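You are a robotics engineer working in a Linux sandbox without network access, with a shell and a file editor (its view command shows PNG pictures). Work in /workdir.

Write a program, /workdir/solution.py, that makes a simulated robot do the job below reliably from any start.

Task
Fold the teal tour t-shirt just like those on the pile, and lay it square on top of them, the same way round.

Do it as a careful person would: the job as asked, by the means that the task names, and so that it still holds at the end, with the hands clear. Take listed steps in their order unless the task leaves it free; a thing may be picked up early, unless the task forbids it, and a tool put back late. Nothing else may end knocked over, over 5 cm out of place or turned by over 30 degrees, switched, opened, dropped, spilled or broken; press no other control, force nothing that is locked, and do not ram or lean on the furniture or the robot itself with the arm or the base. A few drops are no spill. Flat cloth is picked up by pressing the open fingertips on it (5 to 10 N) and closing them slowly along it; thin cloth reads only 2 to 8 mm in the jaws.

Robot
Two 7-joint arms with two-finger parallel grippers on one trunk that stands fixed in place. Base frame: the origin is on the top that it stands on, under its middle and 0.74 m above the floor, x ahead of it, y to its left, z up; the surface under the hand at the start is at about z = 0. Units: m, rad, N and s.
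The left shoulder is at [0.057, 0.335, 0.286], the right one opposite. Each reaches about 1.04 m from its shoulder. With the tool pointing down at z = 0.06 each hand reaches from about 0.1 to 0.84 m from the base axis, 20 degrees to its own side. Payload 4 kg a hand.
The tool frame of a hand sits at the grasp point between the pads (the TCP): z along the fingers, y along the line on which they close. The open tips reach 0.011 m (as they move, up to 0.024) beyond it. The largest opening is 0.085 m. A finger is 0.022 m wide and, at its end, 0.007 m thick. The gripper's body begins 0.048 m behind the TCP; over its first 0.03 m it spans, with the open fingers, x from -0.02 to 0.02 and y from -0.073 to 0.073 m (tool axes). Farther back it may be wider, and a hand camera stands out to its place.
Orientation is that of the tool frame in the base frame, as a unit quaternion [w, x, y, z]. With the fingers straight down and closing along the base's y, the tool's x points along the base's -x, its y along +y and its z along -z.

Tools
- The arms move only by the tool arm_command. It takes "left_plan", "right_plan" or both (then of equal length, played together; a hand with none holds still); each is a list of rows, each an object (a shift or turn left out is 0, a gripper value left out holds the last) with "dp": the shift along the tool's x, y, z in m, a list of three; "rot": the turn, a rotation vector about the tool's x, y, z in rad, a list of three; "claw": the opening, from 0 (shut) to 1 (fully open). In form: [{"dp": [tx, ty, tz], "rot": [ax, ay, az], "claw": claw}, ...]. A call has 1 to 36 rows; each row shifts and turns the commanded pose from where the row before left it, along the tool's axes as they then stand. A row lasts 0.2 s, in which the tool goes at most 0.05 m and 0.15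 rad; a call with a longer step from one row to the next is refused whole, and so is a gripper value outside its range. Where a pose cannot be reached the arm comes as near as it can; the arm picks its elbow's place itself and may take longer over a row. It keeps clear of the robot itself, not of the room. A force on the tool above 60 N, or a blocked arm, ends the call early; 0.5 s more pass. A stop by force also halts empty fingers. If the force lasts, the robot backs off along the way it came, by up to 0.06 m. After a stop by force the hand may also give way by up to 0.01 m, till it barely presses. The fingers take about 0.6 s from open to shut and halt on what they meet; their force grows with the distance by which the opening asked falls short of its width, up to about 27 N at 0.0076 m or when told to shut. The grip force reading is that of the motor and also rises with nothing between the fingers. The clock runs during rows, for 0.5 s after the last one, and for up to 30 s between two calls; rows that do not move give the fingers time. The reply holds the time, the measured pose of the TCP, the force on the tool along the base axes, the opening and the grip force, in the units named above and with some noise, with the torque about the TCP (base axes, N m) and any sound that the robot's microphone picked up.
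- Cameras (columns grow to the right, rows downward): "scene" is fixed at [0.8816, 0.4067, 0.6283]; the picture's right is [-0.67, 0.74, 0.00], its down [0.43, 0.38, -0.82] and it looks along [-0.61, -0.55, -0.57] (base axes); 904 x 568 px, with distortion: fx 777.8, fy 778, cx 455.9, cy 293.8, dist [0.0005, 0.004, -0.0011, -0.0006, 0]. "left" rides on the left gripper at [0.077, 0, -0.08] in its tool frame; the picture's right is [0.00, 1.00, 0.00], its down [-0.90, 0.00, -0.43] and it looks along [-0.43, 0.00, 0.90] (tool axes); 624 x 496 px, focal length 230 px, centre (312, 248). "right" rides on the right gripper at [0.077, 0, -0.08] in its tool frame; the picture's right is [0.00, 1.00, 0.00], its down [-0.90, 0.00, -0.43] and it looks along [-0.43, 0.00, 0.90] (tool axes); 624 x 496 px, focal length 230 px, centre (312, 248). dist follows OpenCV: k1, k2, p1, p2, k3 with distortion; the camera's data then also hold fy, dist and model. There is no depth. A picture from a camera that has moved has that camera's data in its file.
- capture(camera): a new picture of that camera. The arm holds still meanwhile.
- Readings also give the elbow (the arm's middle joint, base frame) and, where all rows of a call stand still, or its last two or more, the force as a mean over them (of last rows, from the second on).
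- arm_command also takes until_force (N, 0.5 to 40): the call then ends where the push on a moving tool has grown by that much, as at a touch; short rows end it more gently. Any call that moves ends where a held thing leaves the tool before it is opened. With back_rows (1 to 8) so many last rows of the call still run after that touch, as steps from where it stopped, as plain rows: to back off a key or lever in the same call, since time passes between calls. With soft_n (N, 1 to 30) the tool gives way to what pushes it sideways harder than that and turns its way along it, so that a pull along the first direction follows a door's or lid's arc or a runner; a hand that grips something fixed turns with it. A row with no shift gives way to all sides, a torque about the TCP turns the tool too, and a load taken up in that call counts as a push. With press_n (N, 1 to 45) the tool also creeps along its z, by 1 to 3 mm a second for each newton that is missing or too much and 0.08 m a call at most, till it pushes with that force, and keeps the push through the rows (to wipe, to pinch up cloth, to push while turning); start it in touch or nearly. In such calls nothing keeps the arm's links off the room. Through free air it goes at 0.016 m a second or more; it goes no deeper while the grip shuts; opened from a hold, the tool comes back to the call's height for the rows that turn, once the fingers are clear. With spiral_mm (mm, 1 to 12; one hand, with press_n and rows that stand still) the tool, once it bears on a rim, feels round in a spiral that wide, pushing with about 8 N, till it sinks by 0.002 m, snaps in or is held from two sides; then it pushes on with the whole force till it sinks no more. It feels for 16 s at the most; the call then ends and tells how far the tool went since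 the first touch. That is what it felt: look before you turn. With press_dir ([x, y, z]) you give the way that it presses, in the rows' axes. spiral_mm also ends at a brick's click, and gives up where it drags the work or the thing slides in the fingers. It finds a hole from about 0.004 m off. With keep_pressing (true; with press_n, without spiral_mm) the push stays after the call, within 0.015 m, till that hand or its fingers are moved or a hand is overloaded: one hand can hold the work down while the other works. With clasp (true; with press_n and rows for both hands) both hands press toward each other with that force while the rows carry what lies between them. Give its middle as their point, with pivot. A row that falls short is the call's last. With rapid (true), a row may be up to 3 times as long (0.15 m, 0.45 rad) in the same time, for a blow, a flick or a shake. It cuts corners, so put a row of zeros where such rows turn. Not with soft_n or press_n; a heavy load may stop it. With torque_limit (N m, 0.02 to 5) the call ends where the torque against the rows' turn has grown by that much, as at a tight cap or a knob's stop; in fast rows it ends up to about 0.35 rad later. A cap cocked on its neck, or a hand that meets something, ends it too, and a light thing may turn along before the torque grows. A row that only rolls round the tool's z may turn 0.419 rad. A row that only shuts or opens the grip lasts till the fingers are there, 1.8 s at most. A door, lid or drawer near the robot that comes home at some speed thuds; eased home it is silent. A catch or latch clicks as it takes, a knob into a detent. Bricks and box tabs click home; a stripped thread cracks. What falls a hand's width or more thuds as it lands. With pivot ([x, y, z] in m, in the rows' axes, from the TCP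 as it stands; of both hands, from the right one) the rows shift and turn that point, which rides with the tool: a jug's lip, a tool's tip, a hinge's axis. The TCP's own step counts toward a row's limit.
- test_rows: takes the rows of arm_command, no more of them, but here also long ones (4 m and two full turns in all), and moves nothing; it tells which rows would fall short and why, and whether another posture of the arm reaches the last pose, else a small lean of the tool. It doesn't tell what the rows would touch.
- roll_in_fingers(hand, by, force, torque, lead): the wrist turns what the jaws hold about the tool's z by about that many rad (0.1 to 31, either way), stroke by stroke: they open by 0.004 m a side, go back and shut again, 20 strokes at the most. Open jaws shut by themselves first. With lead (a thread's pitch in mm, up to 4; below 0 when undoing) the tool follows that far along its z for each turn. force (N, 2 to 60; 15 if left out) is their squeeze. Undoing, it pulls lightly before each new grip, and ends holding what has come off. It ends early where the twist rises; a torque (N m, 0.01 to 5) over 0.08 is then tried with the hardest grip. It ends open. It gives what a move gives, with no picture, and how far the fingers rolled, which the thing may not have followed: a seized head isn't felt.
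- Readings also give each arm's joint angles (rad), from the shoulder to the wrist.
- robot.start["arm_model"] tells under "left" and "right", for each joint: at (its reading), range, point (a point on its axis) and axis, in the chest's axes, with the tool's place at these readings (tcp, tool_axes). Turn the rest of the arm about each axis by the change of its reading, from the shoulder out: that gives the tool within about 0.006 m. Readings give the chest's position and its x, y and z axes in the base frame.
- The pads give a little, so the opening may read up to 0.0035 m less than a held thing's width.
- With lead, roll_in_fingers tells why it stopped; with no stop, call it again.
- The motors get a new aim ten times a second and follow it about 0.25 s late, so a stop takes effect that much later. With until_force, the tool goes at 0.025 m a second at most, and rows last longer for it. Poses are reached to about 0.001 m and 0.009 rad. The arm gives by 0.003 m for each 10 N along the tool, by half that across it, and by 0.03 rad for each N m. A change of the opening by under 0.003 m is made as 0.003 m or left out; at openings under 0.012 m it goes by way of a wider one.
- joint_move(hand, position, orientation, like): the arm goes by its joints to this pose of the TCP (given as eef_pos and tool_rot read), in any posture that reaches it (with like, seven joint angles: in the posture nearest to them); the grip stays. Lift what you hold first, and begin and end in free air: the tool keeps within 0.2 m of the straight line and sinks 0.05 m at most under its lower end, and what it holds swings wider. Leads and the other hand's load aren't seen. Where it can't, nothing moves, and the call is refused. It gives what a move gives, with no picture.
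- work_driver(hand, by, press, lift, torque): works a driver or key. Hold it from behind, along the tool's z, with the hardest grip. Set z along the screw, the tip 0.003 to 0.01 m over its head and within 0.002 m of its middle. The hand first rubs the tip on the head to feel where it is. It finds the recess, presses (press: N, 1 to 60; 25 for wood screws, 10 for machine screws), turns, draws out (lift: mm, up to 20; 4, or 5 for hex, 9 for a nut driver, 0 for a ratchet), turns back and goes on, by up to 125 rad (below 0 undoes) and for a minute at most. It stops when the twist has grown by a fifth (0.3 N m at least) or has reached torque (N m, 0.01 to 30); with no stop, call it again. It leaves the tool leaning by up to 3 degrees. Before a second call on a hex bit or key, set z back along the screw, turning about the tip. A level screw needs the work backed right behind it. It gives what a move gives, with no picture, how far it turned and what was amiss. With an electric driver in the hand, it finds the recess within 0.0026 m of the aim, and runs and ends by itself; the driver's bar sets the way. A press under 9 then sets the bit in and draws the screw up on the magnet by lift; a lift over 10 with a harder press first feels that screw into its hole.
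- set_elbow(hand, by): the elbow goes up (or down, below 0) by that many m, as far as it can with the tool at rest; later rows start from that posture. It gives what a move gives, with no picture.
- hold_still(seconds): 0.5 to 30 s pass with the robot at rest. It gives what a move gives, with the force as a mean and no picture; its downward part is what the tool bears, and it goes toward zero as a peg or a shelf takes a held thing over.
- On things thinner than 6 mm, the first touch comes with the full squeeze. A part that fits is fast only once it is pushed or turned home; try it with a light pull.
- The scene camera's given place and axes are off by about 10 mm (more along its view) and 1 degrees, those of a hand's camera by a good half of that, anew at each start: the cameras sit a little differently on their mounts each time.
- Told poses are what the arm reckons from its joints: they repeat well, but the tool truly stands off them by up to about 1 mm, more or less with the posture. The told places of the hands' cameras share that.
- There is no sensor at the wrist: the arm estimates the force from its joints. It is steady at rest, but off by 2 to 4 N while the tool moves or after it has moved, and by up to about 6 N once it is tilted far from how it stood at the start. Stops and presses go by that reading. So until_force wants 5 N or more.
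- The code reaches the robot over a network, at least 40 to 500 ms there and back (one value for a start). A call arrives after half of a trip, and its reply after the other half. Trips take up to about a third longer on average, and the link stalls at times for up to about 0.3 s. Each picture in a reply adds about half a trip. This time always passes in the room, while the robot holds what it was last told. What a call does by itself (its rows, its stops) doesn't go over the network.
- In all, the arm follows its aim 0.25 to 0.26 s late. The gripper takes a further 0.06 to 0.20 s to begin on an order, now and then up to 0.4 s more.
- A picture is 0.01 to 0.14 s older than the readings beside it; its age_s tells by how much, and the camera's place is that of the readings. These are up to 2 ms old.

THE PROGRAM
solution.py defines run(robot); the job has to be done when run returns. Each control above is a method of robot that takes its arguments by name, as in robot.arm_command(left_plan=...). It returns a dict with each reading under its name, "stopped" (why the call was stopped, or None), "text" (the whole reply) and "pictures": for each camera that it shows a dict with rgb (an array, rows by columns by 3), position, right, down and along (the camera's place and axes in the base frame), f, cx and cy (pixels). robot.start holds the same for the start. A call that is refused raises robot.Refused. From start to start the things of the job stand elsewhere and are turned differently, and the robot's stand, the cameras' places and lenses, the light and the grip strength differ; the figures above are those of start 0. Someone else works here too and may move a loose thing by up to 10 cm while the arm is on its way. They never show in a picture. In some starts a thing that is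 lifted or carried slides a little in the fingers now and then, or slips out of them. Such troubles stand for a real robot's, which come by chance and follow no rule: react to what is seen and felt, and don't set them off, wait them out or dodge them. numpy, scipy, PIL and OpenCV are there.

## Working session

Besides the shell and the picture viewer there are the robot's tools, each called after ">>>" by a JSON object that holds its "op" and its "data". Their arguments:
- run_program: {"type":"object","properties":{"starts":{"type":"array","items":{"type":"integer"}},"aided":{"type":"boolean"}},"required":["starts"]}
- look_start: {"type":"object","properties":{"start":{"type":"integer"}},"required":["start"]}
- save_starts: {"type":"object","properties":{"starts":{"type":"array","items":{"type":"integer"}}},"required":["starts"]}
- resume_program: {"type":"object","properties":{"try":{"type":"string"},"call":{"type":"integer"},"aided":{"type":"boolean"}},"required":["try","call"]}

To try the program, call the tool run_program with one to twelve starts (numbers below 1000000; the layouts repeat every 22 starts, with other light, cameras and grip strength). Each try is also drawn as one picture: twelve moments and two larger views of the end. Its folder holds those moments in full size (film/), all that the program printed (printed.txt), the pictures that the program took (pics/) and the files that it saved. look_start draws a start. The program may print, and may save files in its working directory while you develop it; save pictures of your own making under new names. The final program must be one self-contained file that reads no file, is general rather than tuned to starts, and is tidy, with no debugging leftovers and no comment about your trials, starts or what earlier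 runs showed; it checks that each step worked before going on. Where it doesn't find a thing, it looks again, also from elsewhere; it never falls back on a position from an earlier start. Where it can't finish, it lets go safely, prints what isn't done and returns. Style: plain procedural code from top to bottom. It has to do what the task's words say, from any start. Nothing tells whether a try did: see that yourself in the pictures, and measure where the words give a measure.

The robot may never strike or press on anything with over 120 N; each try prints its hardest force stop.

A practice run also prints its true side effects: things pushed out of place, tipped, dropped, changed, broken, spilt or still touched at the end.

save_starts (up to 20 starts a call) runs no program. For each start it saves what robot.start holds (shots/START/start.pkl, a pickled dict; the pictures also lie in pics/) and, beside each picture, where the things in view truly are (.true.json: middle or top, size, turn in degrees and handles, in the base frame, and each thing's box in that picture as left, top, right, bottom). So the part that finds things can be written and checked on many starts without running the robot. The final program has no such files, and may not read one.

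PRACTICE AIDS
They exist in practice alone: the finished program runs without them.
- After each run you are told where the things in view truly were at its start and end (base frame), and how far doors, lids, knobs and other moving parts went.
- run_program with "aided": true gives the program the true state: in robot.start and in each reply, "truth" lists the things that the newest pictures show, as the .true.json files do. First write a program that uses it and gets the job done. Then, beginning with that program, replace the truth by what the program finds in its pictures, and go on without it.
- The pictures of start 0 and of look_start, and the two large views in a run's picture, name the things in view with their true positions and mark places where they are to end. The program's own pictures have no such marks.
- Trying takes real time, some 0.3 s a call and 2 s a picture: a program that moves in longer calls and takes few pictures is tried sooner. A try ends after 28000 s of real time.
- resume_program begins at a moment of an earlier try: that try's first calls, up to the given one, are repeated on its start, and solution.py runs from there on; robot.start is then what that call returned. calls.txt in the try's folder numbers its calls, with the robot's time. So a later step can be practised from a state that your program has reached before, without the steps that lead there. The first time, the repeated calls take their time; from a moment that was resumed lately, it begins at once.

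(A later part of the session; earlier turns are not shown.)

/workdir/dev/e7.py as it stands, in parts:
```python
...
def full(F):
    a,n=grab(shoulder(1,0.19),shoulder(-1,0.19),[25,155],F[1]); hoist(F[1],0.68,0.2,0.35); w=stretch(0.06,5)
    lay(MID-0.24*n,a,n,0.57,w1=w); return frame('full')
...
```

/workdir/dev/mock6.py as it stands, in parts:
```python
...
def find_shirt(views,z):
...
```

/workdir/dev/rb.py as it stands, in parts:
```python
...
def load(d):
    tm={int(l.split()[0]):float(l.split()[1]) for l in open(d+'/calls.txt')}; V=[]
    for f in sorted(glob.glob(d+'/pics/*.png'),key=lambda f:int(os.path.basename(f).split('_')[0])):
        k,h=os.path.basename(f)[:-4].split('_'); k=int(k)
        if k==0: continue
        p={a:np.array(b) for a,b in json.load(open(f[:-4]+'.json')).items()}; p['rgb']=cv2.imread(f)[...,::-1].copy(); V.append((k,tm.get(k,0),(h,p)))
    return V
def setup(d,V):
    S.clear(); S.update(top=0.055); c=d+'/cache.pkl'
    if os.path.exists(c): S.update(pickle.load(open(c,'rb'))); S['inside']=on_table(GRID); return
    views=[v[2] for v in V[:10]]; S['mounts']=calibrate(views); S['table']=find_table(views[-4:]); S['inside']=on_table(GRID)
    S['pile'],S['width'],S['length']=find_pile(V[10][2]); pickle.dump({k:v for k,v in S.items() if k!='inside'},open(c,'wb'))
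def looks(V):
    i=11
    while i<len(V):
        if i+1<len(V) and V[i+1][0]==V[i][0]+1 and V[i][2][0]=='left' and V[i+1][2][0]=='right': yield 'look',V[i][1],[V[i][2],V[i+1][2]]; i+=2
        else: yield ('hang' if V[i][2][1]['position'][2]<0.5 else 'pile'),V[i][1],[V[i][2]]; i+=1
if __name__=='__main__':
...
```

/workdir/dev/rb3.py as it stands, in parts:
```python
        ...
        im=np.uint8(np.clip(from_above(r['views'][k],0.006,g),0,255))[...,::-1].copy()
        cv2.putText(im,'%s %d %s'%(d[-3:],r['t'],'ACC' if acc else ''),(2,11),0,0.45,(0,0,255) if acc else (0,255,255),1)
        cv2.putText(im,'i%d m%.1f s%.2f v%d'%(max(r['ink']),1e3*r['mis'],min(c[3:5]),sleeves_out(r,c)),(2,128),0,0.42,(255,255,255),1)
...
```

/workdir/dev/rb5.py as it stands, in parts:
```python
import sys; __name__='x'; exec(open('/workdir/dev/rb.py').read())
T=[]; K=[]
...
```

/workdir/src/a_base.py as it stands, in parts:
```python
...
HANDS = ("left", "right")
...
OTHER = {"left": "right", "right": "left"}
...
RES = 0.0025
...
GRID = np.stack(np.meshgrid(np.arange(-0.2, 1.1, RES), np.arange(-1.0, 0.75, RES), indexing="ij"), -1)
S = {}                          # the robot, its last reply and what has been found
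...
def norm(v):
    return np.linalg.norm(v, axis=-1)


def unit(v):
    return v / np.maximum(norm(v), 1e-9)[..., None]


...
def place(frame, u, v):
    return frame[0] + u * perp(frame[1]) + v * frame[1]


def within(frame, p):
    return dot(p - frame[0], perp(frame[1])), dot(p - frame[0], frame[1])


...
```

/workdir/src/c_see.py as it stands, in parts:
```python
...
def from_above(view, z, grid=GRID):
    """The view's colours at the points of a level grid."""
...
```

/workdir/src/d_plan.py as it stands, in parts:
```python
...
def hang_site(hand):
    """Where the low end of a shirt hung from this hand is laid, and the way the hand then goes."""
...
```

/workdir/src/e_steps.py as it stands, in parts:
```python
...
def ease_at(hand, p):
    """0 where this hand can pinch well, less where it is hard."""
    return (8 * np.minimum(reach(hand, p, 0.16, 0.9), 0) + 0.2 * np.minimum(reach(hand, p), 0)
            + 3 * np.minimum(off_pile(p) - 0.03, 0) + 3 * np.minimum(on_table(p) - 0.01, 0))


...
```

View /workdir/pics/s407.png

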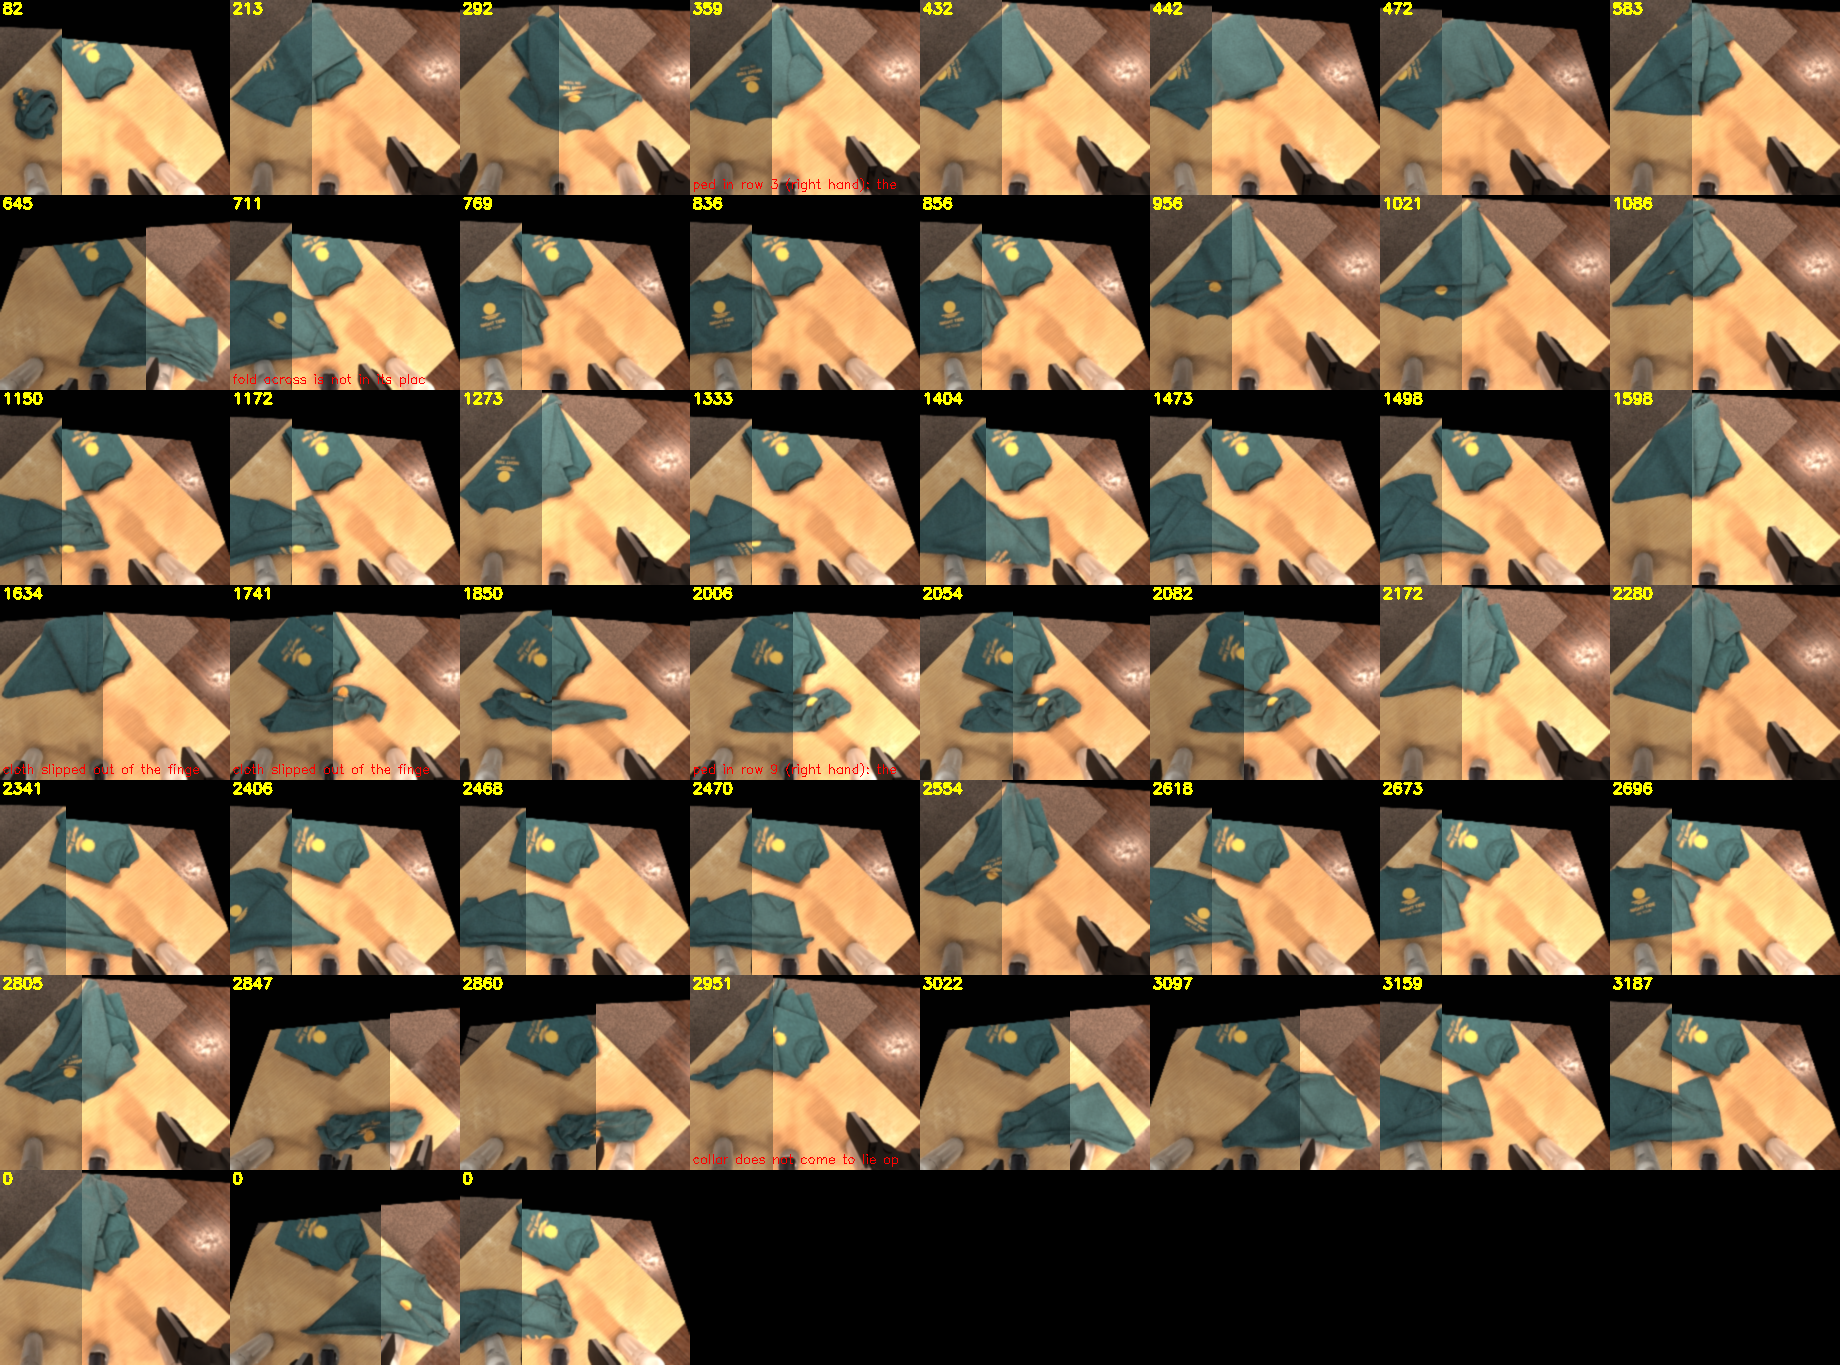

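```bash
cd /workdir; ls old/r021; for f in b_move c_see d_plan e_steps; do diff old/r021/$f.py src/$f.py; done | cut -c1-200 | head -330
```

```text
a_base.py
b_move.py
c_see.py
d_plan.py
e_steps.py
77c77
<     rapid, empty = step > 0.045, all(gap(h) > 0.07 for h in hands)
---
>     rapid, empty = step > 0.045, all(gap(h) > 0.026 for h in hands)
136a137,138
>     if any(norm(goals[h][0] - goals.get(OTHER[h], pose(OTHER[h]))[0]) < 0.2 for h in todo):
>         raise Mishap("the hands are in each other's way")
218a219,235
> def on_pile(view):
>     """Mask of the cloth on and about the pile, and the frames of the prints that show there."""
>     image = from_above(view, S["top"] + PACKET)
>     mask = materials(image, S["inside"] > 0.03)[0] & (S["inside"] > -0.15) & (off_pile(GRID) < 0.15)
>     return mask, find_prints(ink_in(image, mask))
> 
> 
> def creases(view):
>     """Area of the dark lines on top of the shirt on the pile, away from its print, its collar and the pinched side."""
>     v, u = np.meshgrid(np.arange(0, 0.38, RES / 2), np.arange(-0.16, 0.16, RES / 2), indexing="ij")
>     image = from_above(view, S["top"] + PACKET, place(S["pile"], u[..., None], v[..., None]))
>     plain = ~ndi.binary_dilation(image[..., 0] > 0.8 * image[..., 2], iterations=5)
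>     fine, broad = [ndi.gaussian_filter(np.log(image[..., 2]) * plain, s) / (ndi.gaussian_filter(1.0 * plain, s) + 1e-6) for s in (2, 8)]
>     top = plain & (u > -0.118) & (u < 0.085) & (v > 0.04) & (v < 0.335) & (np.hypot(u, v) > 0.105)
>     return (top & (fine - broad < -0.08)).sum() * (RES / 2) ** 2
> 
> 
77c77
<     return (3 * np.minimum(reach(hand, p, 0.16, 0.9), 0) + 0.2 * np.minimum(reach(hand, p), 0)
---
>     return (8 * np.minimum(reach(hand, p, 0.16, 0.9), 0) + 0.2 * np.minimum(reach(hand, p), 0)
104c104,105
<     spot = place(S["pile"], 0.04 * (-1) ** len(S["tried"]), 0.07 + 0.08 * (len(S["tried"]) % 3))
---
>     spot = min((place(S["pile"], u, v) for u, v in ((0, 0.04), (0.04, 0.15), (-0.04, 0.23))),      # it lies on the pile
>                key=lambda p: sum(norm(p - before) < 0.03 for before in S["tried"]))
108c109
<     pinch({hand: grip_pose(hand, np.r_[spot, S["top"] + 0.006], S["pile"][1])}, 0.045)
---
>     pinch({hand: grip_pose(hand, np.r_[spot, S["top"] + 0.006], perp(S["pile"][1]))}, 0.045)
111a113,121
> def put_down(hand):
>     """Lower what this hand holds onto a free part of the table, and let go."""
>     other, site = OTHER[hand], S["hang"][hand][0]
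>     move([{other: shifted(other, [0, 0, 0.05], JAW)}, {}, {other: parked(other)}])
>     move([{hand: goal(hand, np.r_[p, z], twist_of(hand))} for p, z in
>           ((tip(hand)[:2], 0.6), (place(site, 0, 0.15), 0.6), (place(site, 0, 0.25), 0.1))], 0.06)
>     open_hands()
> 
> 
125,130c135,145
<     shirt = holding(hand) and find_shirt([view_from(other, place(site, 0, 0.04), 0.36)], 0.005)
<     if not shirt:
<         raise Mishap("the shirt does not hang from the hand")
<     outline = shirt["outline"]
<     far = norm(outline - tip(hand)[:2]) * (within(site, outline)[1] < 0.36)
<     take(other, shirt, outline[(far + 0.3 * ease_at(other, outline)).argmax()])
---
>     if not holding(hand):
>         raise Mishap("the cloth slipped out of the fingers")
>     shirt = find_shirt([view_from(other, place(site, 0, 0.04), 0.36)], 0.005)
>     if shirt:
>         outline = shirt["outline"]
>         far = norm(outline - tip(hand)[:2]) * (within(site, outline)[1] < 0.36)
>         best = (far + 0.15 * ease_at(other, outline)).argmax()
>         if far[best] > 0.2:
>             return take(other, shirt, outline[best])
>     put_down(hand)
>     raise Mishap("the shirt does not hang down to the table")
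147c162
< def shoulders(collar):
---
> def shoulders(collar, out=HOLD_U, depth=0.016):
149c164
<     frame, run, found = (collar[:2], heading(collar[2])), (HOLD_U - COLLAR_U) / np.cos(SHOULDER_SLOPE), {}
---
>     frame, run, found = (collar[:2], heading(collar[2])), (out - COLLAR_U) / np.cos(SHOULDER_SLOPE), {}
153c168
<         found[side] = edge + 0.016 * inward, inward
---
>         found[side] = edge + depth * inward, inward
157c172
< def sleeves_out(shirt, frame):
---
> def sleeves_out(shirt, collar):
159,160c174,179
<     spots = place(frame, np.array([[-0.27], [0.27]]), 0.16)
<     return all(norm(shirt["points"] - p).min() < 0.015 or room(p) < 0.03 for p in spots)
---
>     return all(norm(shirt["points"] - p).min() < 0.015 or room(p) < 0.03 for p, _ in shoulders(collar, 0.28, 0.025).values())
> 
> 
> def hold_margin(spots, side):
>     """Below 0 by as much as the shoulders are too hard to take, the one at this side of u with the left hand."""
>     return min(0, both(spots[side][0], spots[-side][0], 0.14, 0.8) + 0.015, *(room(p) - 0.02 for p, _ in spots.values()))
172,173c191
<     """Lay the shirt face up so that both shoulders lie open. Gives each hand's shoulder, and the
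<     side of u that the left hand gets."""
---
>     """Lay the shirt face up so that both shoulders lie open. Gives them, and the side of u that the left hand gets."""
191c209
<             margins = {s: side_margin(s) + 9 * min(both(spots[s][0], spots[-s][0], 0.14, 0.8) + 0.015, 0) for s in SIDES}
---
>             margins = {s: hold_margin(spots, s) + min(0, side_margin(s) + 0.008) for s in SIDES}
193,195c211,214
<             if (face > 0 and margins[side] >= -0.012 * (attempt + 1) and sleeves_out(shirt, frame)
<                     and min(room(spot) for spot, _ in spots.values()) > 0.02):
<                 return {h: spots[side * SIDE[h]] for h in HANDS}, side
---
>             if face > 0 and sleeves_out(shirt, collar):
>                 if margins[side] > -0.005 - 0.003 * min(len(S["awkward"]), 5):
>                     return spots, side
>                 S["awkward"].append((hand, sleeve))
201c220,221
<                            key=lambda k: ease_at(k[0], tips[k[1]][0]) + tips[k[1]][1] + 3 * min(S["spread"][k][1], 0.03))
---
>                            key=lambda k: (ease_at(k[0], tips[k[1]][0]) + tips[k[1]][1] + 3 * min(S["spread"][k][1], 0.03)
>                                           - 0.08 * S["awkward"].count(k)))
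222,234c242,258
<     site, wanted = S["halve"][side][0], S["length"] + 0.004
<     end = np.r_[place(site, 0, HOLD_V), 0, np.pi / 2 + wrap(angle(side * site[1])), 2 * HOLD_U - 0.01]
<     lift_line(spots, end, 0.2 * unit(spots["left"][1] + spots["right"][1]), 0.68, 0.04, 0.0018)
<     lay(end, site[1], halve_track(wanted + S["longer"]), SKEW * perp(site[1]))
<     let_go(HANDS, -0.02 * site[1])
<     S["shirt"] = place(site, 0, SUN_V)
<     measure_pile()
<     frame, length = halved_frame(look(0.012))
<     if abs(length - wanted) < 0.06:
<         S["longer"] += 0.3 * (wanted - length)
<     if abs(length - wanted) > HALVE_TOLERANCE:
<         raise Mishap("the fold across is not in its place")
<     return frame, length
---
>     wanted = S["length"] - 0.003
>     for _ in range(2):
>         site = S["halve"][side][0]
>         end = np.r_[place(site, 0, HOLD_V), 0, np.pi / 2 + wrap(angle(side * site[1])), 2 * HOLD_U - 0.01]
>         lift_line({h: spots[side * SIDE[h]] for h in HANDS}, end, 0.2 * unit(spots[1][1] + spots[-1][1]), 0.68, 0.04, 0.0018)
>         lay(end, site[1], halve_track(wanted + S["longer"]), SKEW * perp(site[1]))
>         let_go(HANDS, -0.02 * site[1])
>         S["shirt"] = place(site, 0, SUN_V)
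>         measure_pile()
>         frame, length, spots = halved_frame(look(0.012))
>         if abs(length - wanted) < 0.06:
>             S["longer"] += 0.3 * (wanted - length)
>         if abs(length - wanted) < HALVE_TOLERANCE:
>             return frame, length
>         if length < wanted or hold_margin(spots, side) < 0:     # if too long, the shoulders lie clear of the hem below
>             break
>     raise Mishap("the fold across is not in its place")
245c269
<     """Frame and length of the halved shirt: square to the fold, from the middle of the collar."""
---
>     """Frame (square to the fold, from the middle of the collar), length and shoulders of the halved shirt."""
255c279
<     return (collar[:2], down), (place(frame, 0, length) - collar[:2]) @ down
---
>     return (collar[:2], down), (place(frame, 0, length) - collar[:2]) @ down, shoulders(collar)
259c283,284
<     """Push the pile sideways till its middle is there and it points that way, with the right hand's open fingers."""
---
>     """Push the pile sideways till its middle is there and it points that way. The right hand's fingertips are
>     kept a little apart and just over the table, so that both bear on the bottom shirt."""
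271c296
<         return np.r_[p, up + 0.009 + 0.013 * z[2] + 0.046 * abs(y[2]) + 0.011 * abs(x[2])], np.c_[x, y, z], JAW
---
>         return np.r_[p, up + 0.0007 + 0.02 * abs(y[2]) + 0.011 * abs(x[2])], np.c_[x, y, z], 0.033
280a306,317
>     open_hands()
> 
> 
> def push_back():
>     """Push the pile back to where it was fetched from."""
>     for _ in range(2):
>         slide_pile(*S["home"])
>         off = min((within(S["pile"], place(f, 0, SUN_V))[0] for f in on_pile(over_pile())[1]), key=abs, default=0)
>         if abs(off) < 0.04:
>             return
>         S["pile"] = (place(S["pile"], off, 0), S["pile"][1])
>     raise Mishap("the pile is not back in its place")
299c336
<     S["shirt"] = place(pile, 0, SUN_V)
---
>     S.update(shirt=place(pile, 0, SUN_V), tried=[], stacked=S["stacked"] + 1)
307a345,354
> def pat():
>     """Press the folds flat, lightly, with the right hand's half open fingers."""
>     spots = [goal("right", np.r_[place(S["pile"], side * 0.1, v), S["top"] + 0.024], 0, 0.05)
>              for side in SIDES for v in (0.07, 0.2, 0.32)[::side]]
>     travel({"left": parked("left"), "right": goal("right", spots[0][0] + [0, 0, 0.12], 0)})
>     for p, axes, opening in spots:
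>         move([{"right": (p + [0, 0, up], axes, opening)} for up in (0.065, 0.03, 0, 0, 0.03, 0.065)], 0.04)
>     move([{"right": shifted("right", [0, 0, 0.05], JAW)}], 0.04)
> 
> 
309,312c356,358
<     """See that the shirt lies square on the pile. With each fold that is redone, a little more may pass."""
<     S["stacked"] += 1
<     image, pile, slack = from_above(over_pile(), S["top"] + 0.022), S["pile"], 0.002 * min(S["stacked"] - 1, 3)
<     mask = materials(image, S["inside"] > 0.03)[0] & (S["inside"] > -0.15) & (off_pile(GRID) < 0.15)
---
>     """See that the shirt lies square and smooth on the pile. With each fold that is redone, a little more may pass."""
>     view, pile, slack = over_pile(), S["pile"], 0.002 * min(S["stacked"] - 1, 3)
>     mask, prints = on_pile(view)
314c360
<                for f in find_prints(ink_in(image, mask))):
---
>                for f in prints):
325c371
<     if beyond.max() > 0.024 + slack or (beyond.max(1) - edges).max() > 0.017 + slack / 2:
---
>     if beyond.max() > 0.024 + slack or (beyond.max(1) - edges).max() > 0.0135 + slack / 4:
326a373,374
>     if creases(view) > CREASE_TOLERANCE * (1 + 300 * slack):
>         raise Mishap("the folded shirt is not smooth")
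333,336c381
<             move([{OTHER[hand]: shifted(OTHER[hand], [0, 0, 0.05], JAW)}, {}, {OTHER[hand]: parked(OTHER[hand])}])
<             site = S["hang"][hand][0]
<             move([{hand: goal(hand, np.r_[p, z], twist_of(hand))} for p, z in
<                   ((tip(hand)[:2], 0.6), (place(site, 0, 0.15), 0.6), (place(site, 0, 0.25), 0.1))], 0.06)
---
>             put_down(hand)
339c384
<         slide_pile(*S["home"])
---
>         push_back()
345c390
<     S.update(robot=robot, reply=robot.start, top=0.05, longer=0.01, stacked=0, tried=[])
---
>     S.update(robot=robot, reply=robot.start, top=0.05, longer=0.017, stacked=0, tried=[], awkward=[])
351a397
>             pat()
357a404
>         print(f"Starting over at {S['reply']['time']:.0f} s: {problem}")
361c408
<         print("The hands could not be taken clear:", mishap)
---
>         print("Clearing up is not done:", mishap)
```

```bash
cd /workdir; python - <<'E'
import pickle,glob
for d in sorted(glob.glob('runs/024_*')):
    L=pickle.load(open(d+'/looks.pkl','rb'))
    s=''
    for r in L:
        if r['kind']=='lay':
            ok=r.get('c') is not None and r['mis']<0.0034 and min(r['c'][3:5])>0.25
            up=max(r.get('ink',[0]))>15
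            s+=('U' if up else 'D') if ok else ('u' if up else 'd')
        elif r['kind']=='half': s+='H' if r.get('print') else ''
        elif r['kind']=='again': s+='|'
    print(d[-3:],s)
E
for d in runs/021_*; do echo $d $(grep -E 'COLLAR|SPREAD|== pick_up|== stack|LINE' $d/log.txt | awk '/pick_up/{printf "|"} /SPREAD/{printf "A"} /== stack/{printf "S"} /LINE/{l=1} /COLLAR/{if(l){printf ($2<0.0034?"C":"x")}; l=0}'); done; grep -h LINE runs/021_*/log.txt | sed 's/.*held//' | head -100 | paste - - - -
```

```text
400 |dUHHHuUH|uUH
401 |DUH|uuud|ddud|d|ddud|uuU|UH|dudd||duUH|DUH|duud|du
402 |uudD|ddDUH
403 |dduUH
404 |U|duDu|uuDudU|ddU|UH|uddd||dudud|UuUH|DUH
405 |dDUH|uuduudddDUH|DUH|uDUH
406 |uUH
407 |dUud||duUHHHUUuuuudDd|uuu||dddud|UUHHUH|dduddud
408 |dddD|UH|ddd|UH|dddd|dudD|UH
409 |dUUH|udddduD|duUUH|uduuD
410 |ddDu|Ududud|ddud|u|UUH|dudd|uddd|dDdd|dudduddUH
411 |DDDU|UuuuDUH|uduUH|DUH|uuuu|dU|UUH|||dddduU|DUH
runs/021_start135 |xxCCA|CCCAS
runs/021_start136 |xCCAS|xxCAS
runs/021_start138 |CAS|CCA|CAS|xxCAS
runs/021_start139 |xx|CCxC|CCCAS
runs/021_start141 |xxCCAS|xxxxC|
runs/021_start142 |CAS||xCCAS
runs/021_start143 |xCCAS|xxCCAS
runs/021_start144 |CCAS|xCAxxxx|xC
runs/021_start148 |xCAS|CA|xCxx||C
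runs/021_start149 |xCCC|xCAS
runs/021_start151 |xxCCAS|x|xxCCAS|
runs/021_start329 |Cxx|CA|CCAS|xx|
 ['h1 0.04', 'u1 0.02']	 ['h0 0.01', 'u0 0.02']	 ['h1 0.02', 'u1 0.01']	 ['h1 0.01', 'u1 0.02']
 ['u0 0.01', 'h0 0.01']	 ['u1 0.01', 'h1 0.03']	 ['h1 0.02', 'u1 0.02']	 ['u0 0.12', 'h0 0.12']
 ['u0 0.01', 'h0 0.02']	 ['u0 0.02', 'h0 0.02']	 ['u0 0.25', 'u1 0.09']	 ['h0 0.06', 'u0 0.02']
 ['u1 0.01', 'h1 0.01']	 ['h0 0.04', 'u0 0.00']	 ['h1 0.07', 'u1 0.02']	 ['u1 0.03', 'h1 0.01']
 ['h0 0.03', 'u0 0.03']	 ['h1 0.07', 'u1 0.11']	 ['u1 0.01', 'h1 0.01']	 ['h0 0.02', 'u0 0.02']
 ['h0 0.02', 'u0 0.02']	 ['u1 0.07', 'u0 0.01']	 ['h0 0.02', 'u0 0.03']	 ['u1 0.01', 'h1 0.03']
 ['u0 0.02', 'h0 0.04']	 ['u1 0.01', 'h1 0.03']	 ['u1 0.01', 'h1 0.03']	 ['h1 0.01', 'u1 0.02']
 ['u0 0.00', 'h0 0.01']	 ['h1 0.03', 'u1 0.18']	 ['h0 0.02', 'u0 0.01']	 ['u1 0.03', 'h1 0.07']
 ['u1 0.01', 'h1 0.03']	 ['h1 0.20', 'u1 0.14']	 ['h0 0.14', 'u1 0.29']	 ['h1 0.11', 'u1 0.25']
 ['u1 0.06', 'h0 0.19']	 ['u0 0.01', 'h0 0.03']	 ['u0 0.01', 'h0 0.03']	 ['u1 0.01', 'u0 0.01']
 ['h1 0.02', 'u1 0.05']	 ['u0 0.01', 'h0 0.02']	 ['u1 0.10', 'h1 0.05']	 ['h1 0.02', 'u1 0.01']
 ['h1 0.02', 'u1 0.03']	 ['h1 0.07', 'u1 0.10']	 ['u0 0.01', 'h0 0.07']	 ['u1 0.01', 'h1 0.01']
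 ['u1 0.02', 'h1 0.02']	 ['h0 0.01', 'u0 0.01']	 ['u1 0.01', 'h1 0.00']	 ['h1 0.05', 'u1 0.14']
 ['u0 0.01', 'h0 0.03']	 ['u0 0.10', 'h0 0.01']	 ['u1 0.28', 'h1 0.02']	 ['u0 0.29', 'h0 0.02']
 ['u0 0.18', 'h1 0.02']	 ['u0 0.07', 'h0 0.03']	 ['u1 0.01', 'h1 0.03']	 ['u1 0.07', 'h1 0.08']
 ['u0 0.02', 'h0 0.03']	 ['h0 0.01', 'u0 0.00']	 ['u0 0.09', 'h0 0.02']	 ['u1 0.02', 'h1 0.03']
 ['u1 0.02', 'u0 0.01']	 ['h0 0.04', 'u0 0.02']	 ['h0 0.03', 'u0 0.02']	 ['u1 0.09', 'h1 0.05']
 ['u1 0.02', 'h1 0.02']	 ['u1 0.03', 'h1 0.02']	 ['u1 0.02', 'h1 0.00']	 ['u1 0.12', 'h1 0.01']
 ['u1 0.02', 'h1 0.01']	 ['h1 0.01', 'u1 0.04']	 ['h0 0.02', 'u0 0.01']	 ['u1 0.01', 'h1 0.01']
 ['u0 0.00', 'h0 0.03']	 ['h1 0.01', 'u0 0.20']	 ['u0 0.29', 'h0 0.02']	 ['u1 0.10', 'h1 0.02']
 ['h0 0.03', 'u0 0.01']	 ['h0 0.03', 'u0 0.01']	 ['h0 0.02', 'u0 0.01']	 ['u1 0.01', 'h1 0.01']
 ['u0 0.04', 'h0 0.03']	 ['u0 0.10', 'h0 0.01']	 ['u0 0.02', 'h0 0.02']	 ['u1 0.01', 'h1 0.02']
 ['h1 0.06', 'u1 0.10']	 ['h0 0.15', 'u0 0.07']		
```

```bash
cd /workdir; cat > dev/rb6.py <<'E'
import sys; sys.argv,ds=sys.argv[:1],sys.argv[1:]; __name__='x'; exec(open('/workdir/dev/rb.py').read())
for d in ds:
    setup(d,None); L=pickle.load(open(d+'/looks.pkl','rb')); T=[]; g=GRID[60:450:2,140:600:2]
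    S['hang']={h:hang_site(h) for h in HANDS}; print(d,{h:(np.round(v[0][0],2),np.round(v[0][1],2),round(v[1],3)) for h,v in S['hang'].items()})
    for r in L:
        if r['kind'] not in('lay','hang','again'): continue
        views=r['views']; S['pile']=r['pile']
        ims=[from_above(v,0.006,g) for v in views]; a=(g[...,1]>np.mean([v[1]['position'][1] for v in views]))[...,None]
        im=np.uint8(np.clip(np.where(a,ims[0],ims[-1]),0,255)).copy()
        px=lambda P:tuple(map(int,((np.array(P)-g[0,0])/(2*RES))[::-1]))
        if r['kind']=='hang':
            other=views[0][0]; hand=OTHER[other]; site=S['hang'][hand][0]; sh=find_shirt(views,0.005)
            if sh:
                o=sh['outline']; far=norm(o-place(site,0,0.44))*(within(site,o)[1]<0.36)
                for P in o[::3]: cv2.circle(im,px(P),0,(255,255,255),-1)
                cv2.circle(im,px(o[(far+0.15*ease_at(other,o)).argmax()]),4,(255,0,0),1); cv2.circle(im,px(o[far.argmax()]),2,(255,255,0),-1)
        im=im[::-1,::-1,::-1].copy(); cv2.putText(im,'%s %d %s'%(r['kind'],r['t'],views[0][0][0] if r['kind']=='hang' else ''),(2,13),0,0.5,(0,255,255),2); T.append(im)
    T=T[:56]; T+=[T[0]*0]*(-len(T)%8); cv2.imwrite('pics/h%s.png'%d.split('start')[1],np.vstack([np.hstack(T[i:i+8]) for i in range(0,len(T),8)]))
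E
(python dev/rb6.py runs/024_start410 runs/024_start405 &  python dev/rb6.py runs/024_start408 runs/024_start401; wait)
```

```text
runs/024_start408 {'left': (array([ 0.44, -0.02]), array([-0.13,  0.99]), np.float64(0.073)), 'right': (array([0.44, 0.14]), array([ 0.05, -1.  ]), np.float64(0.072))}
runs/024_start401 {'left': (array([ 0.29, -0.26]), array([-0.09,  1.  ]), np.float64(0.002)), 'right': (array([ 0.27, -0.05]), array([ 0.3 , -0.95]), np.float64(-0.002))}
runs/024_start410 {'left': (array([ 0.27, -0.19]), array([0., 1.]), np.float64(-0.014)), 'right': (array([0.27, 0.01]), array([ 0.17, -0.98]), np.float64(0.001))}
runs/024_start405 {'left': (array([0.41, 0.02]), array([-0.09,  1.  ]), np.float64(0.061)), 'right': (array([0.4 , 0.17]), array([ 0.05, -1.  ]), np.float64(0.061))}
```

View /workdir/pics/h410.png

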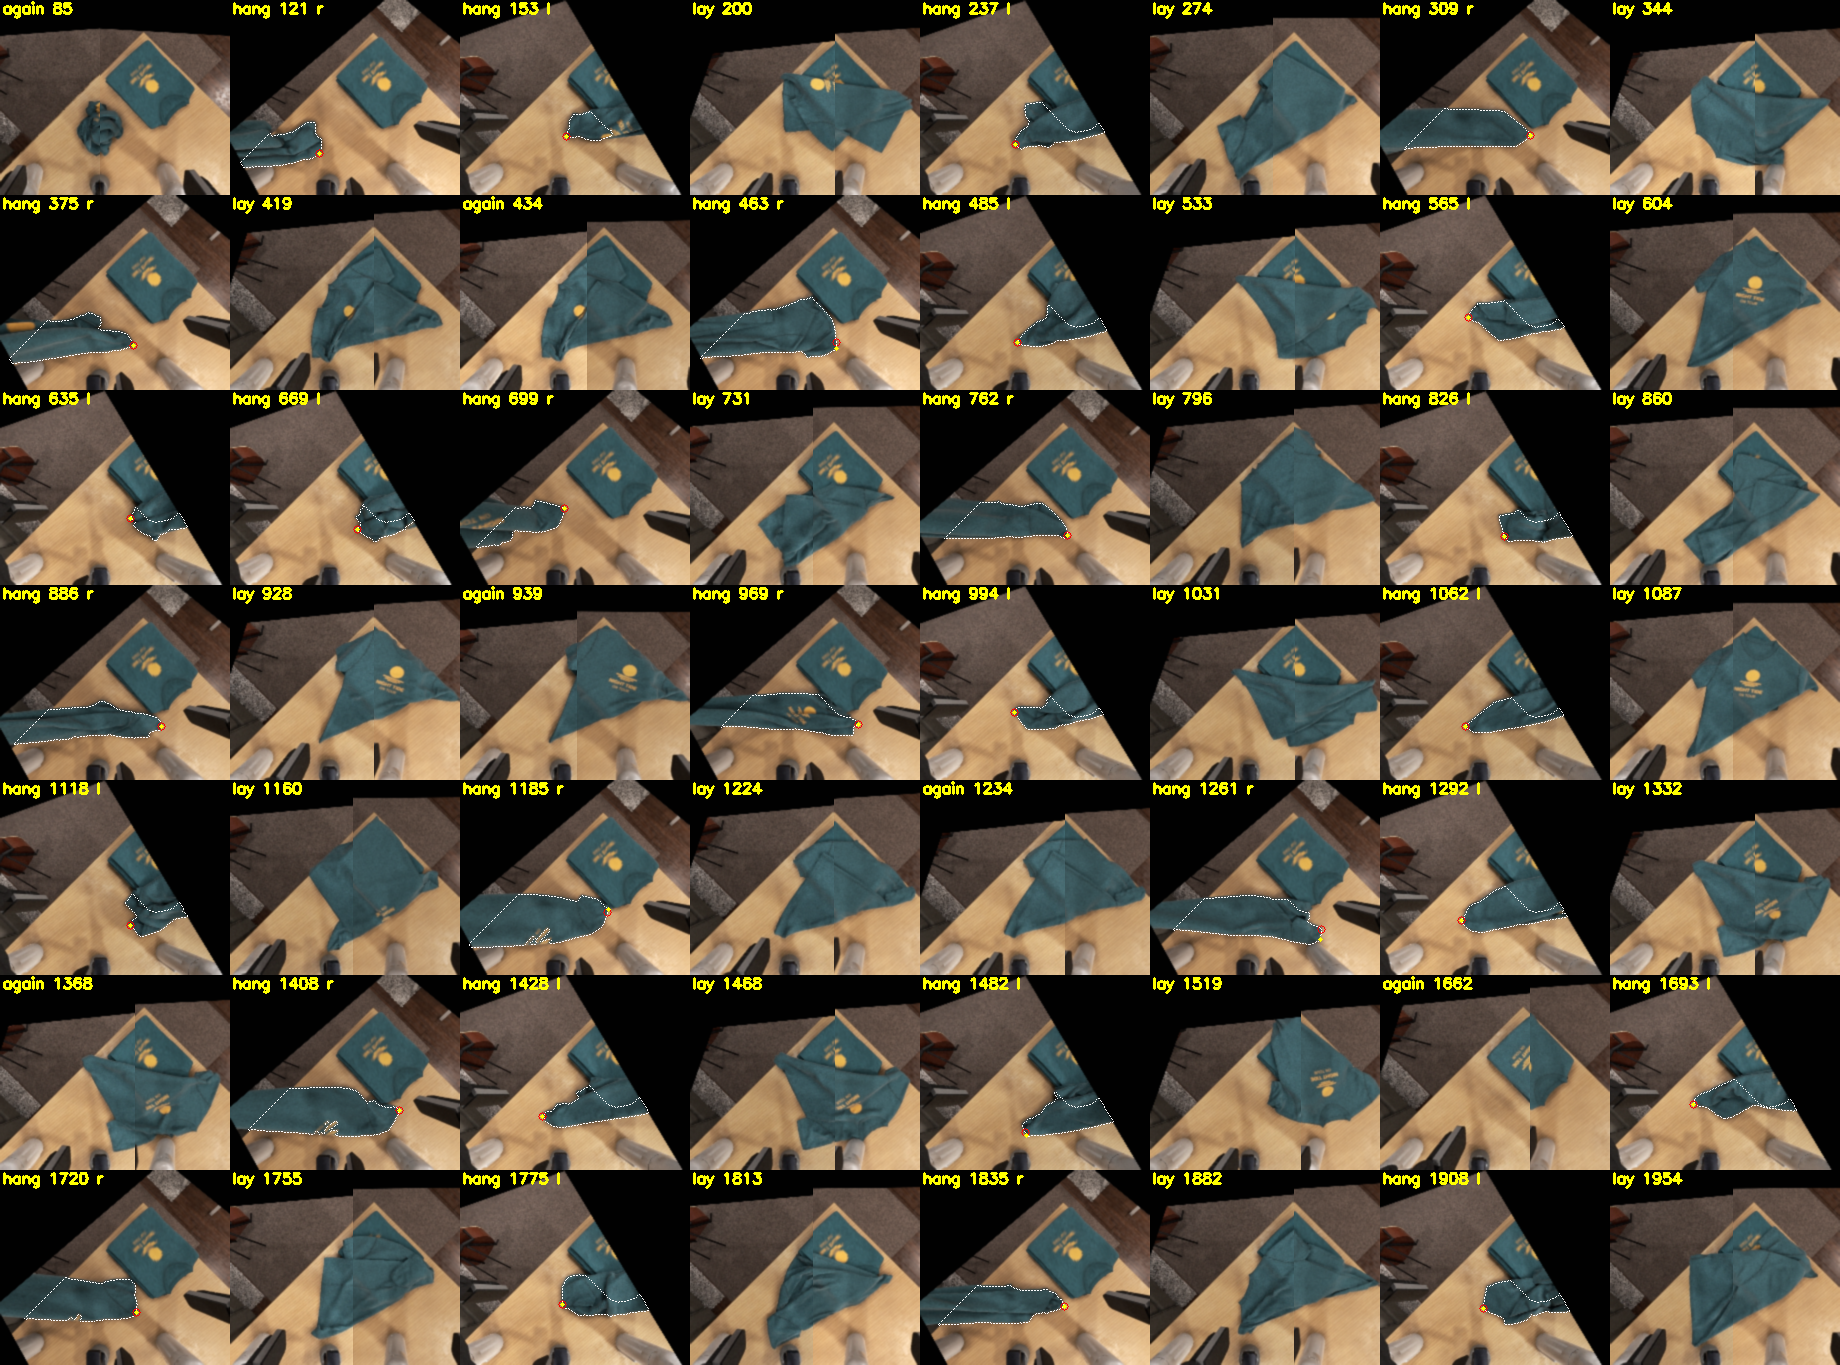

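View /workdir/pics/h408.png

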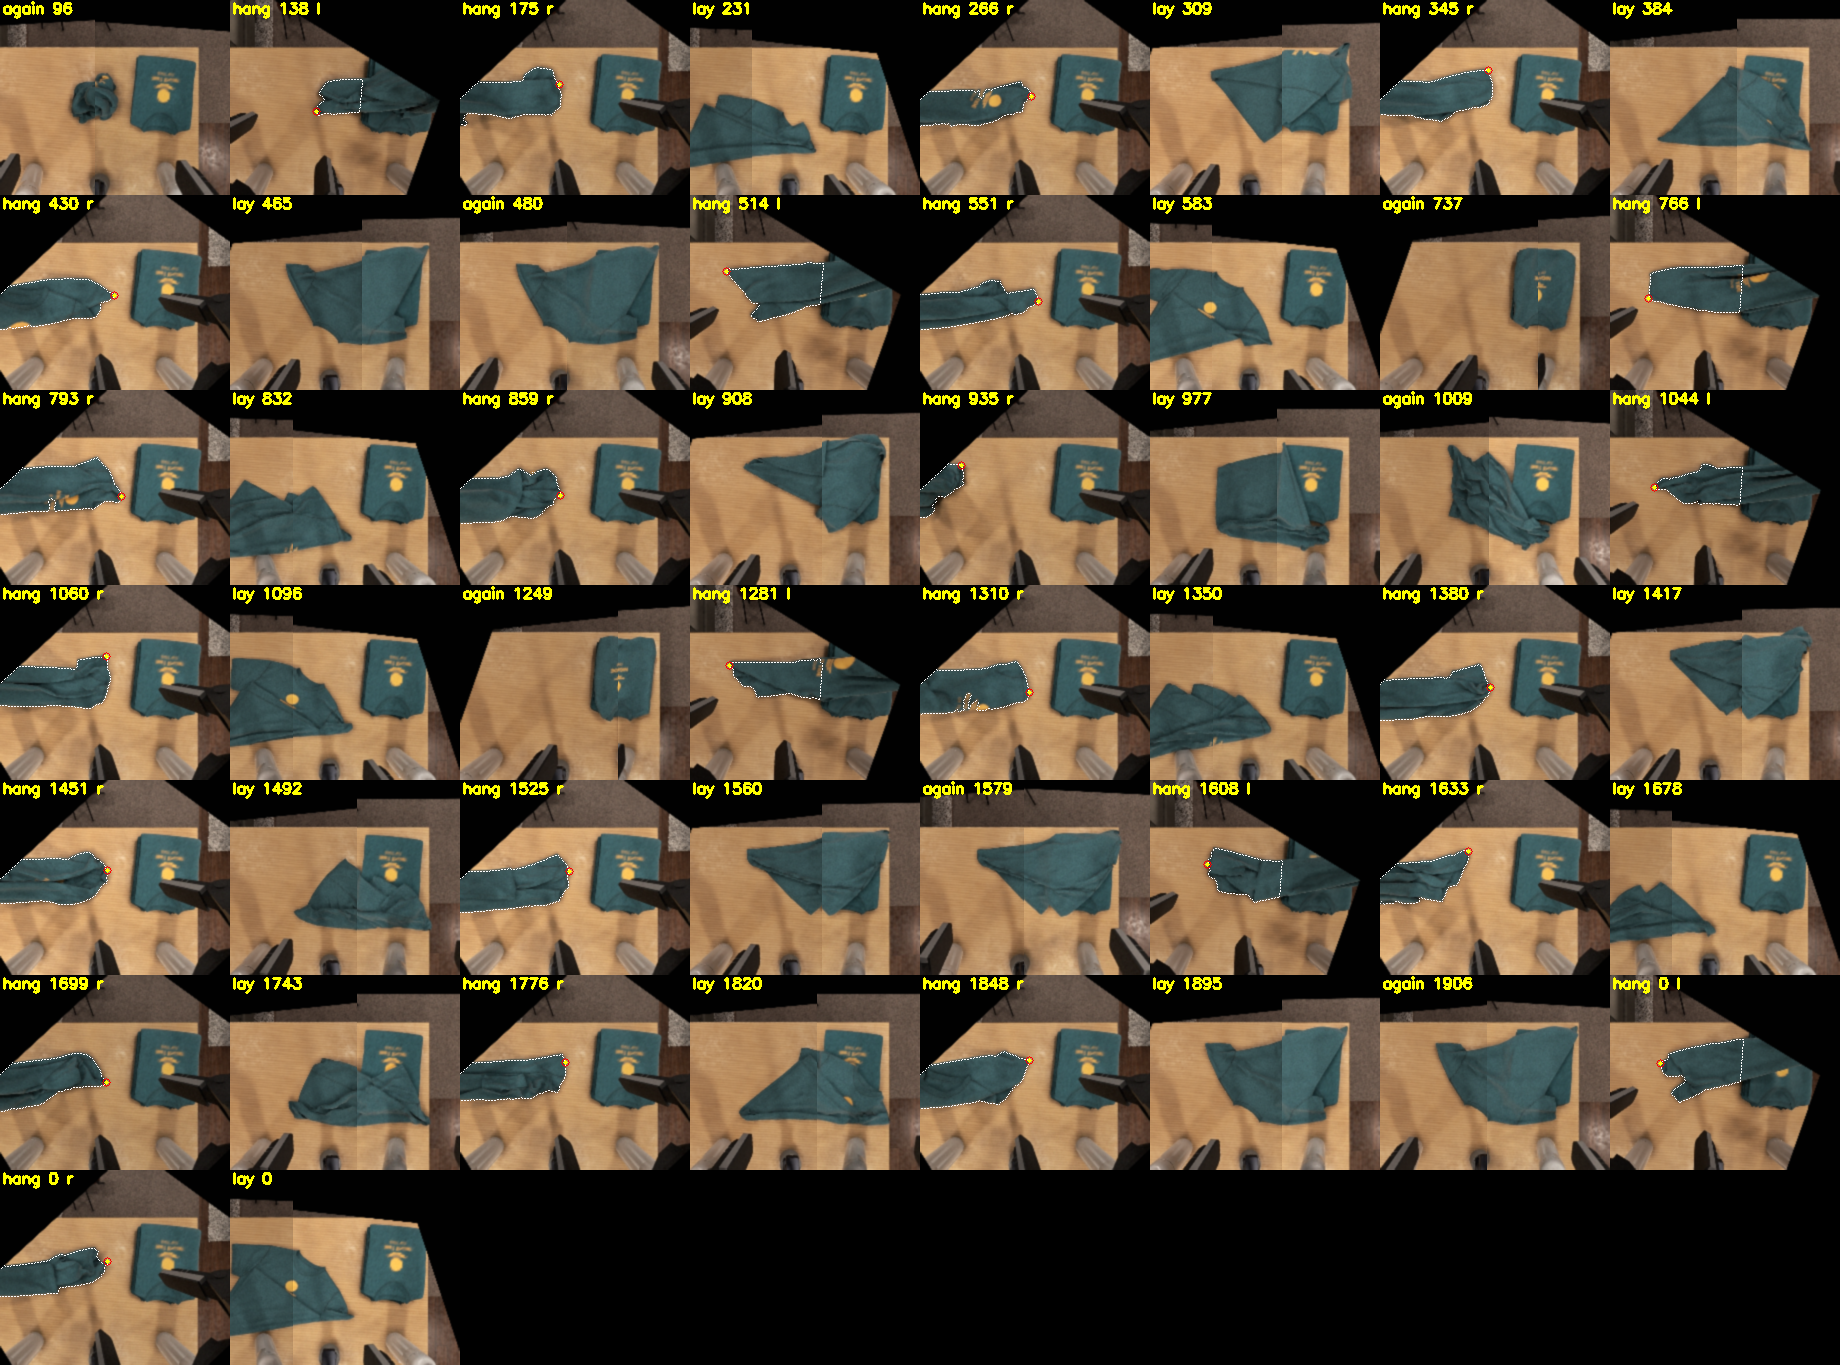

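```bash
cd /workdir; cat > dev/rb7.py <<'E'
import sys; sys.argv,ds=sys.argv[:1],sys.argv[1:]; __name__='x'; exec(open('/workdir/dev/rb.py').read())
for d in ds:
    setup(d,None); L=pickle.load(open(d+'/looks.pkl','rb')); R=[]
    S['hang']={h:hang_site(h) for h in HANDS}
    for r in L:
        views=r['views']; S['pile']=r['pile']; e=dict(kind=r['kind'],t=r['t'],d=d[-3:])
        if r['kind']=='hang':
            other=views[0][0]; hand=OTHER[other]; site=S['hang'][hand][0]; sh=find_shirt(views,0.005); e['hand']=hand
            if sh:
                o=sh['outline']; far=norm(o-place(site,0,0.44))*(within(site,o)[1]<0.36); p=o[(far+0.15*ease_at(other,o)).argmax()]
                dd=norm(sh['points']-p); e.update(far=float(norm(p-place(site,0,0.44))),cov=[float((dd<q).sum()*RES**2/(np.pi*q*q)) for q in (0.03,0.05,0.08,0.12)],tip=p)
                a=unit(place(site,0,0.44)-p); vv,uu=np.meshgrid(np.arange(-0.03,0.2,0.002),np.arange(-0.12,0.12,0.002),indexing='ij')
                e['im']=np.uint8(np.clip(from_above(views[0],0.005,place((p,a),uu[...,None],vv[...,None])),0,255))
        elif r['kind']=='lay':
            e['ok']=r.get('c') is not None and r['mis']<0.0034 and min(r['c'][3:5])>0.25; e['area']=len(r.get('points',[]))*RES**2
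        R.append(e)
    pickle.dump(R,open(d+'/feat.pkl','wb'))
E
(python dev/rb7.py runs/024_start40[0-4] runs/024_start406 & python dev/rb7.py runs/024_start405 runs/024_start40[7-9] runs/024_start41? ; wait); cat > dev/rb8.py <<'E'
import pickle,glob,numpy as np,cv2,collections
rows=[]
for d in sorted(glob.glob('runs/024_*')):
    R=[e for e in pickle.load(open(d+'/feat.pkl','rb')) if e['kind']!='pile']
    for i,e in enumerate(R):
        if e['kind']=='lay' and 'cov' in R[i-1]:
            p=R[i-2]; src='2hang' if p['kind']=='hang' else ('C' if p.get('ok') else 'x') if p['kind']=='lay' else p['kind']
            rows.append((src,e['ok'],R[i-1],p,e))
c=collections.Counter((r[0],r[1]) for r in rows); print(sorted(c.items()))
ok=np.array([r[1] for r in rows])
for name,f in [('far',lambda r:r[2]['far'])]+[('cov%d'%k,lambda r,k=k:r[2]['cov'][k]) for k in range(4)]:
    x=np.array([f(r) for r in rows]); o=x.argsort(); print(name,[(round(x[q].mean(),2),round(ok[q].mean(),2)) for q in np.array_split(o,8)])
two=[r for r in rows if r[0]=='2hang' and 'cov' in r[3]]; ok2=np.array([r[1] for r in two])
for k in range(4):
    x=np.array([r[3]['cov'][k] for r in two]); o=x.argsort(); print('prev',k,[(round(x[q].mean(),2),round(ok2[q].mean(),2)) for q in np.array_split(o,5)])
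for a in (0,1):
    U=[]
    for r in rows:
        if r[1]==a and r[2]['d'] not in('407','410','401'):
            im=r[2]['im'][...,::-1].copy(); cv2.putText(im,'%s %.2f %.2f'%(r[0][0],r[2]['far'],r[2]['cov'][1]),(1,10),0,0.38,(0,255,255),1); U.append(im)
    U+=[U[0]*0]*(-len(U)%15); cv2.imwrite('pics/u%d.png'%a,np.vstack([np.hstack(U[i:i+15]) for i in range(0,len(U),15)]))
cv2.imwrite('pics/u.png',np.vstack([cv2.imread('pics/u0.png'),np.full((20,1800,3),255,np.uint8),cv2.imread('pics/u1.png')]))
E
python dev/rb8.py | sed 's/np.float64//g'
```

```text
[(('2hang', np.False_), 62), (('2hang', np.True_), 25), (('C', np.False_), 9), (('C', np.True_), 20), (('again', np.False_), 2), (('x', np.False_), 92), (('x', np.True_), 29)]
far [((0.31), (0.03)), ((0.4), (0.13)), ((0.43), (0.27)), ((0.45), (0.33)), ((0.47), (0.23)), ((0.48), (0.33)), ((0.5), (0.57)), ((0.54), (0.59))]
cov0 [((0.26), (0.43)), ((0.29), (0.5)), ((0.31), (0.4)), ((0.32), (0.23)), ((0.35), (0.2)), ((0.37), (0.3)), ((0.41), (0.1)), ((0.45), (0.31))]
cov1 [((0.23), (0.47)), ((0.27), (0.37)), ((0.29), (0.53)), ((0.3), (0.27)), ((0.32), (0.27)), ((0.34), (0.17)), ((0.38), (0.2)), ((0.43), (0.21))]
cov2 [((0.2), (0.47)), ((0.24), (0.43)), ((0.26), (0.37)), ((0.27), (0.37)), ((0.29), (0.23)), ((0.31), (0.27)), ((0.35), (0.23)), ((0.4), (0.1))]
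cov3 [((0.18), (0.5)), ((0.22), (0.43)), ((0.24), (0.37)), ((0.25), (0.3)), ((0.26), (0.23)), ((0.28), (0.33)), ((0.31), (0.23)), ((0.36), (0.07))]
prev 0 [((0.27), (0.44)), ((0.32), (0.44)), ((0.35), (0.18)), ((0.39), (0.06)), ((0.44), (0.29))]
prev 1 [((0.24), (0.5)), ((0.3), (0.17)), ((0.32), (0.41)), ((0.36), (0.24)), ((0.42), (0.12))]
prev 2 [((0.22), (0.33)), ((0.26), (0.33)), ((0.29), (0.29)), ((0.32), (0.29)), ((0.38), (0.18))]
prev 3 [((0.19), (0.33)), ((0.23), (0.28)), ((0.26), (0.35)), ((0.29), (0.24)), ((0.33), (0.24))]
```

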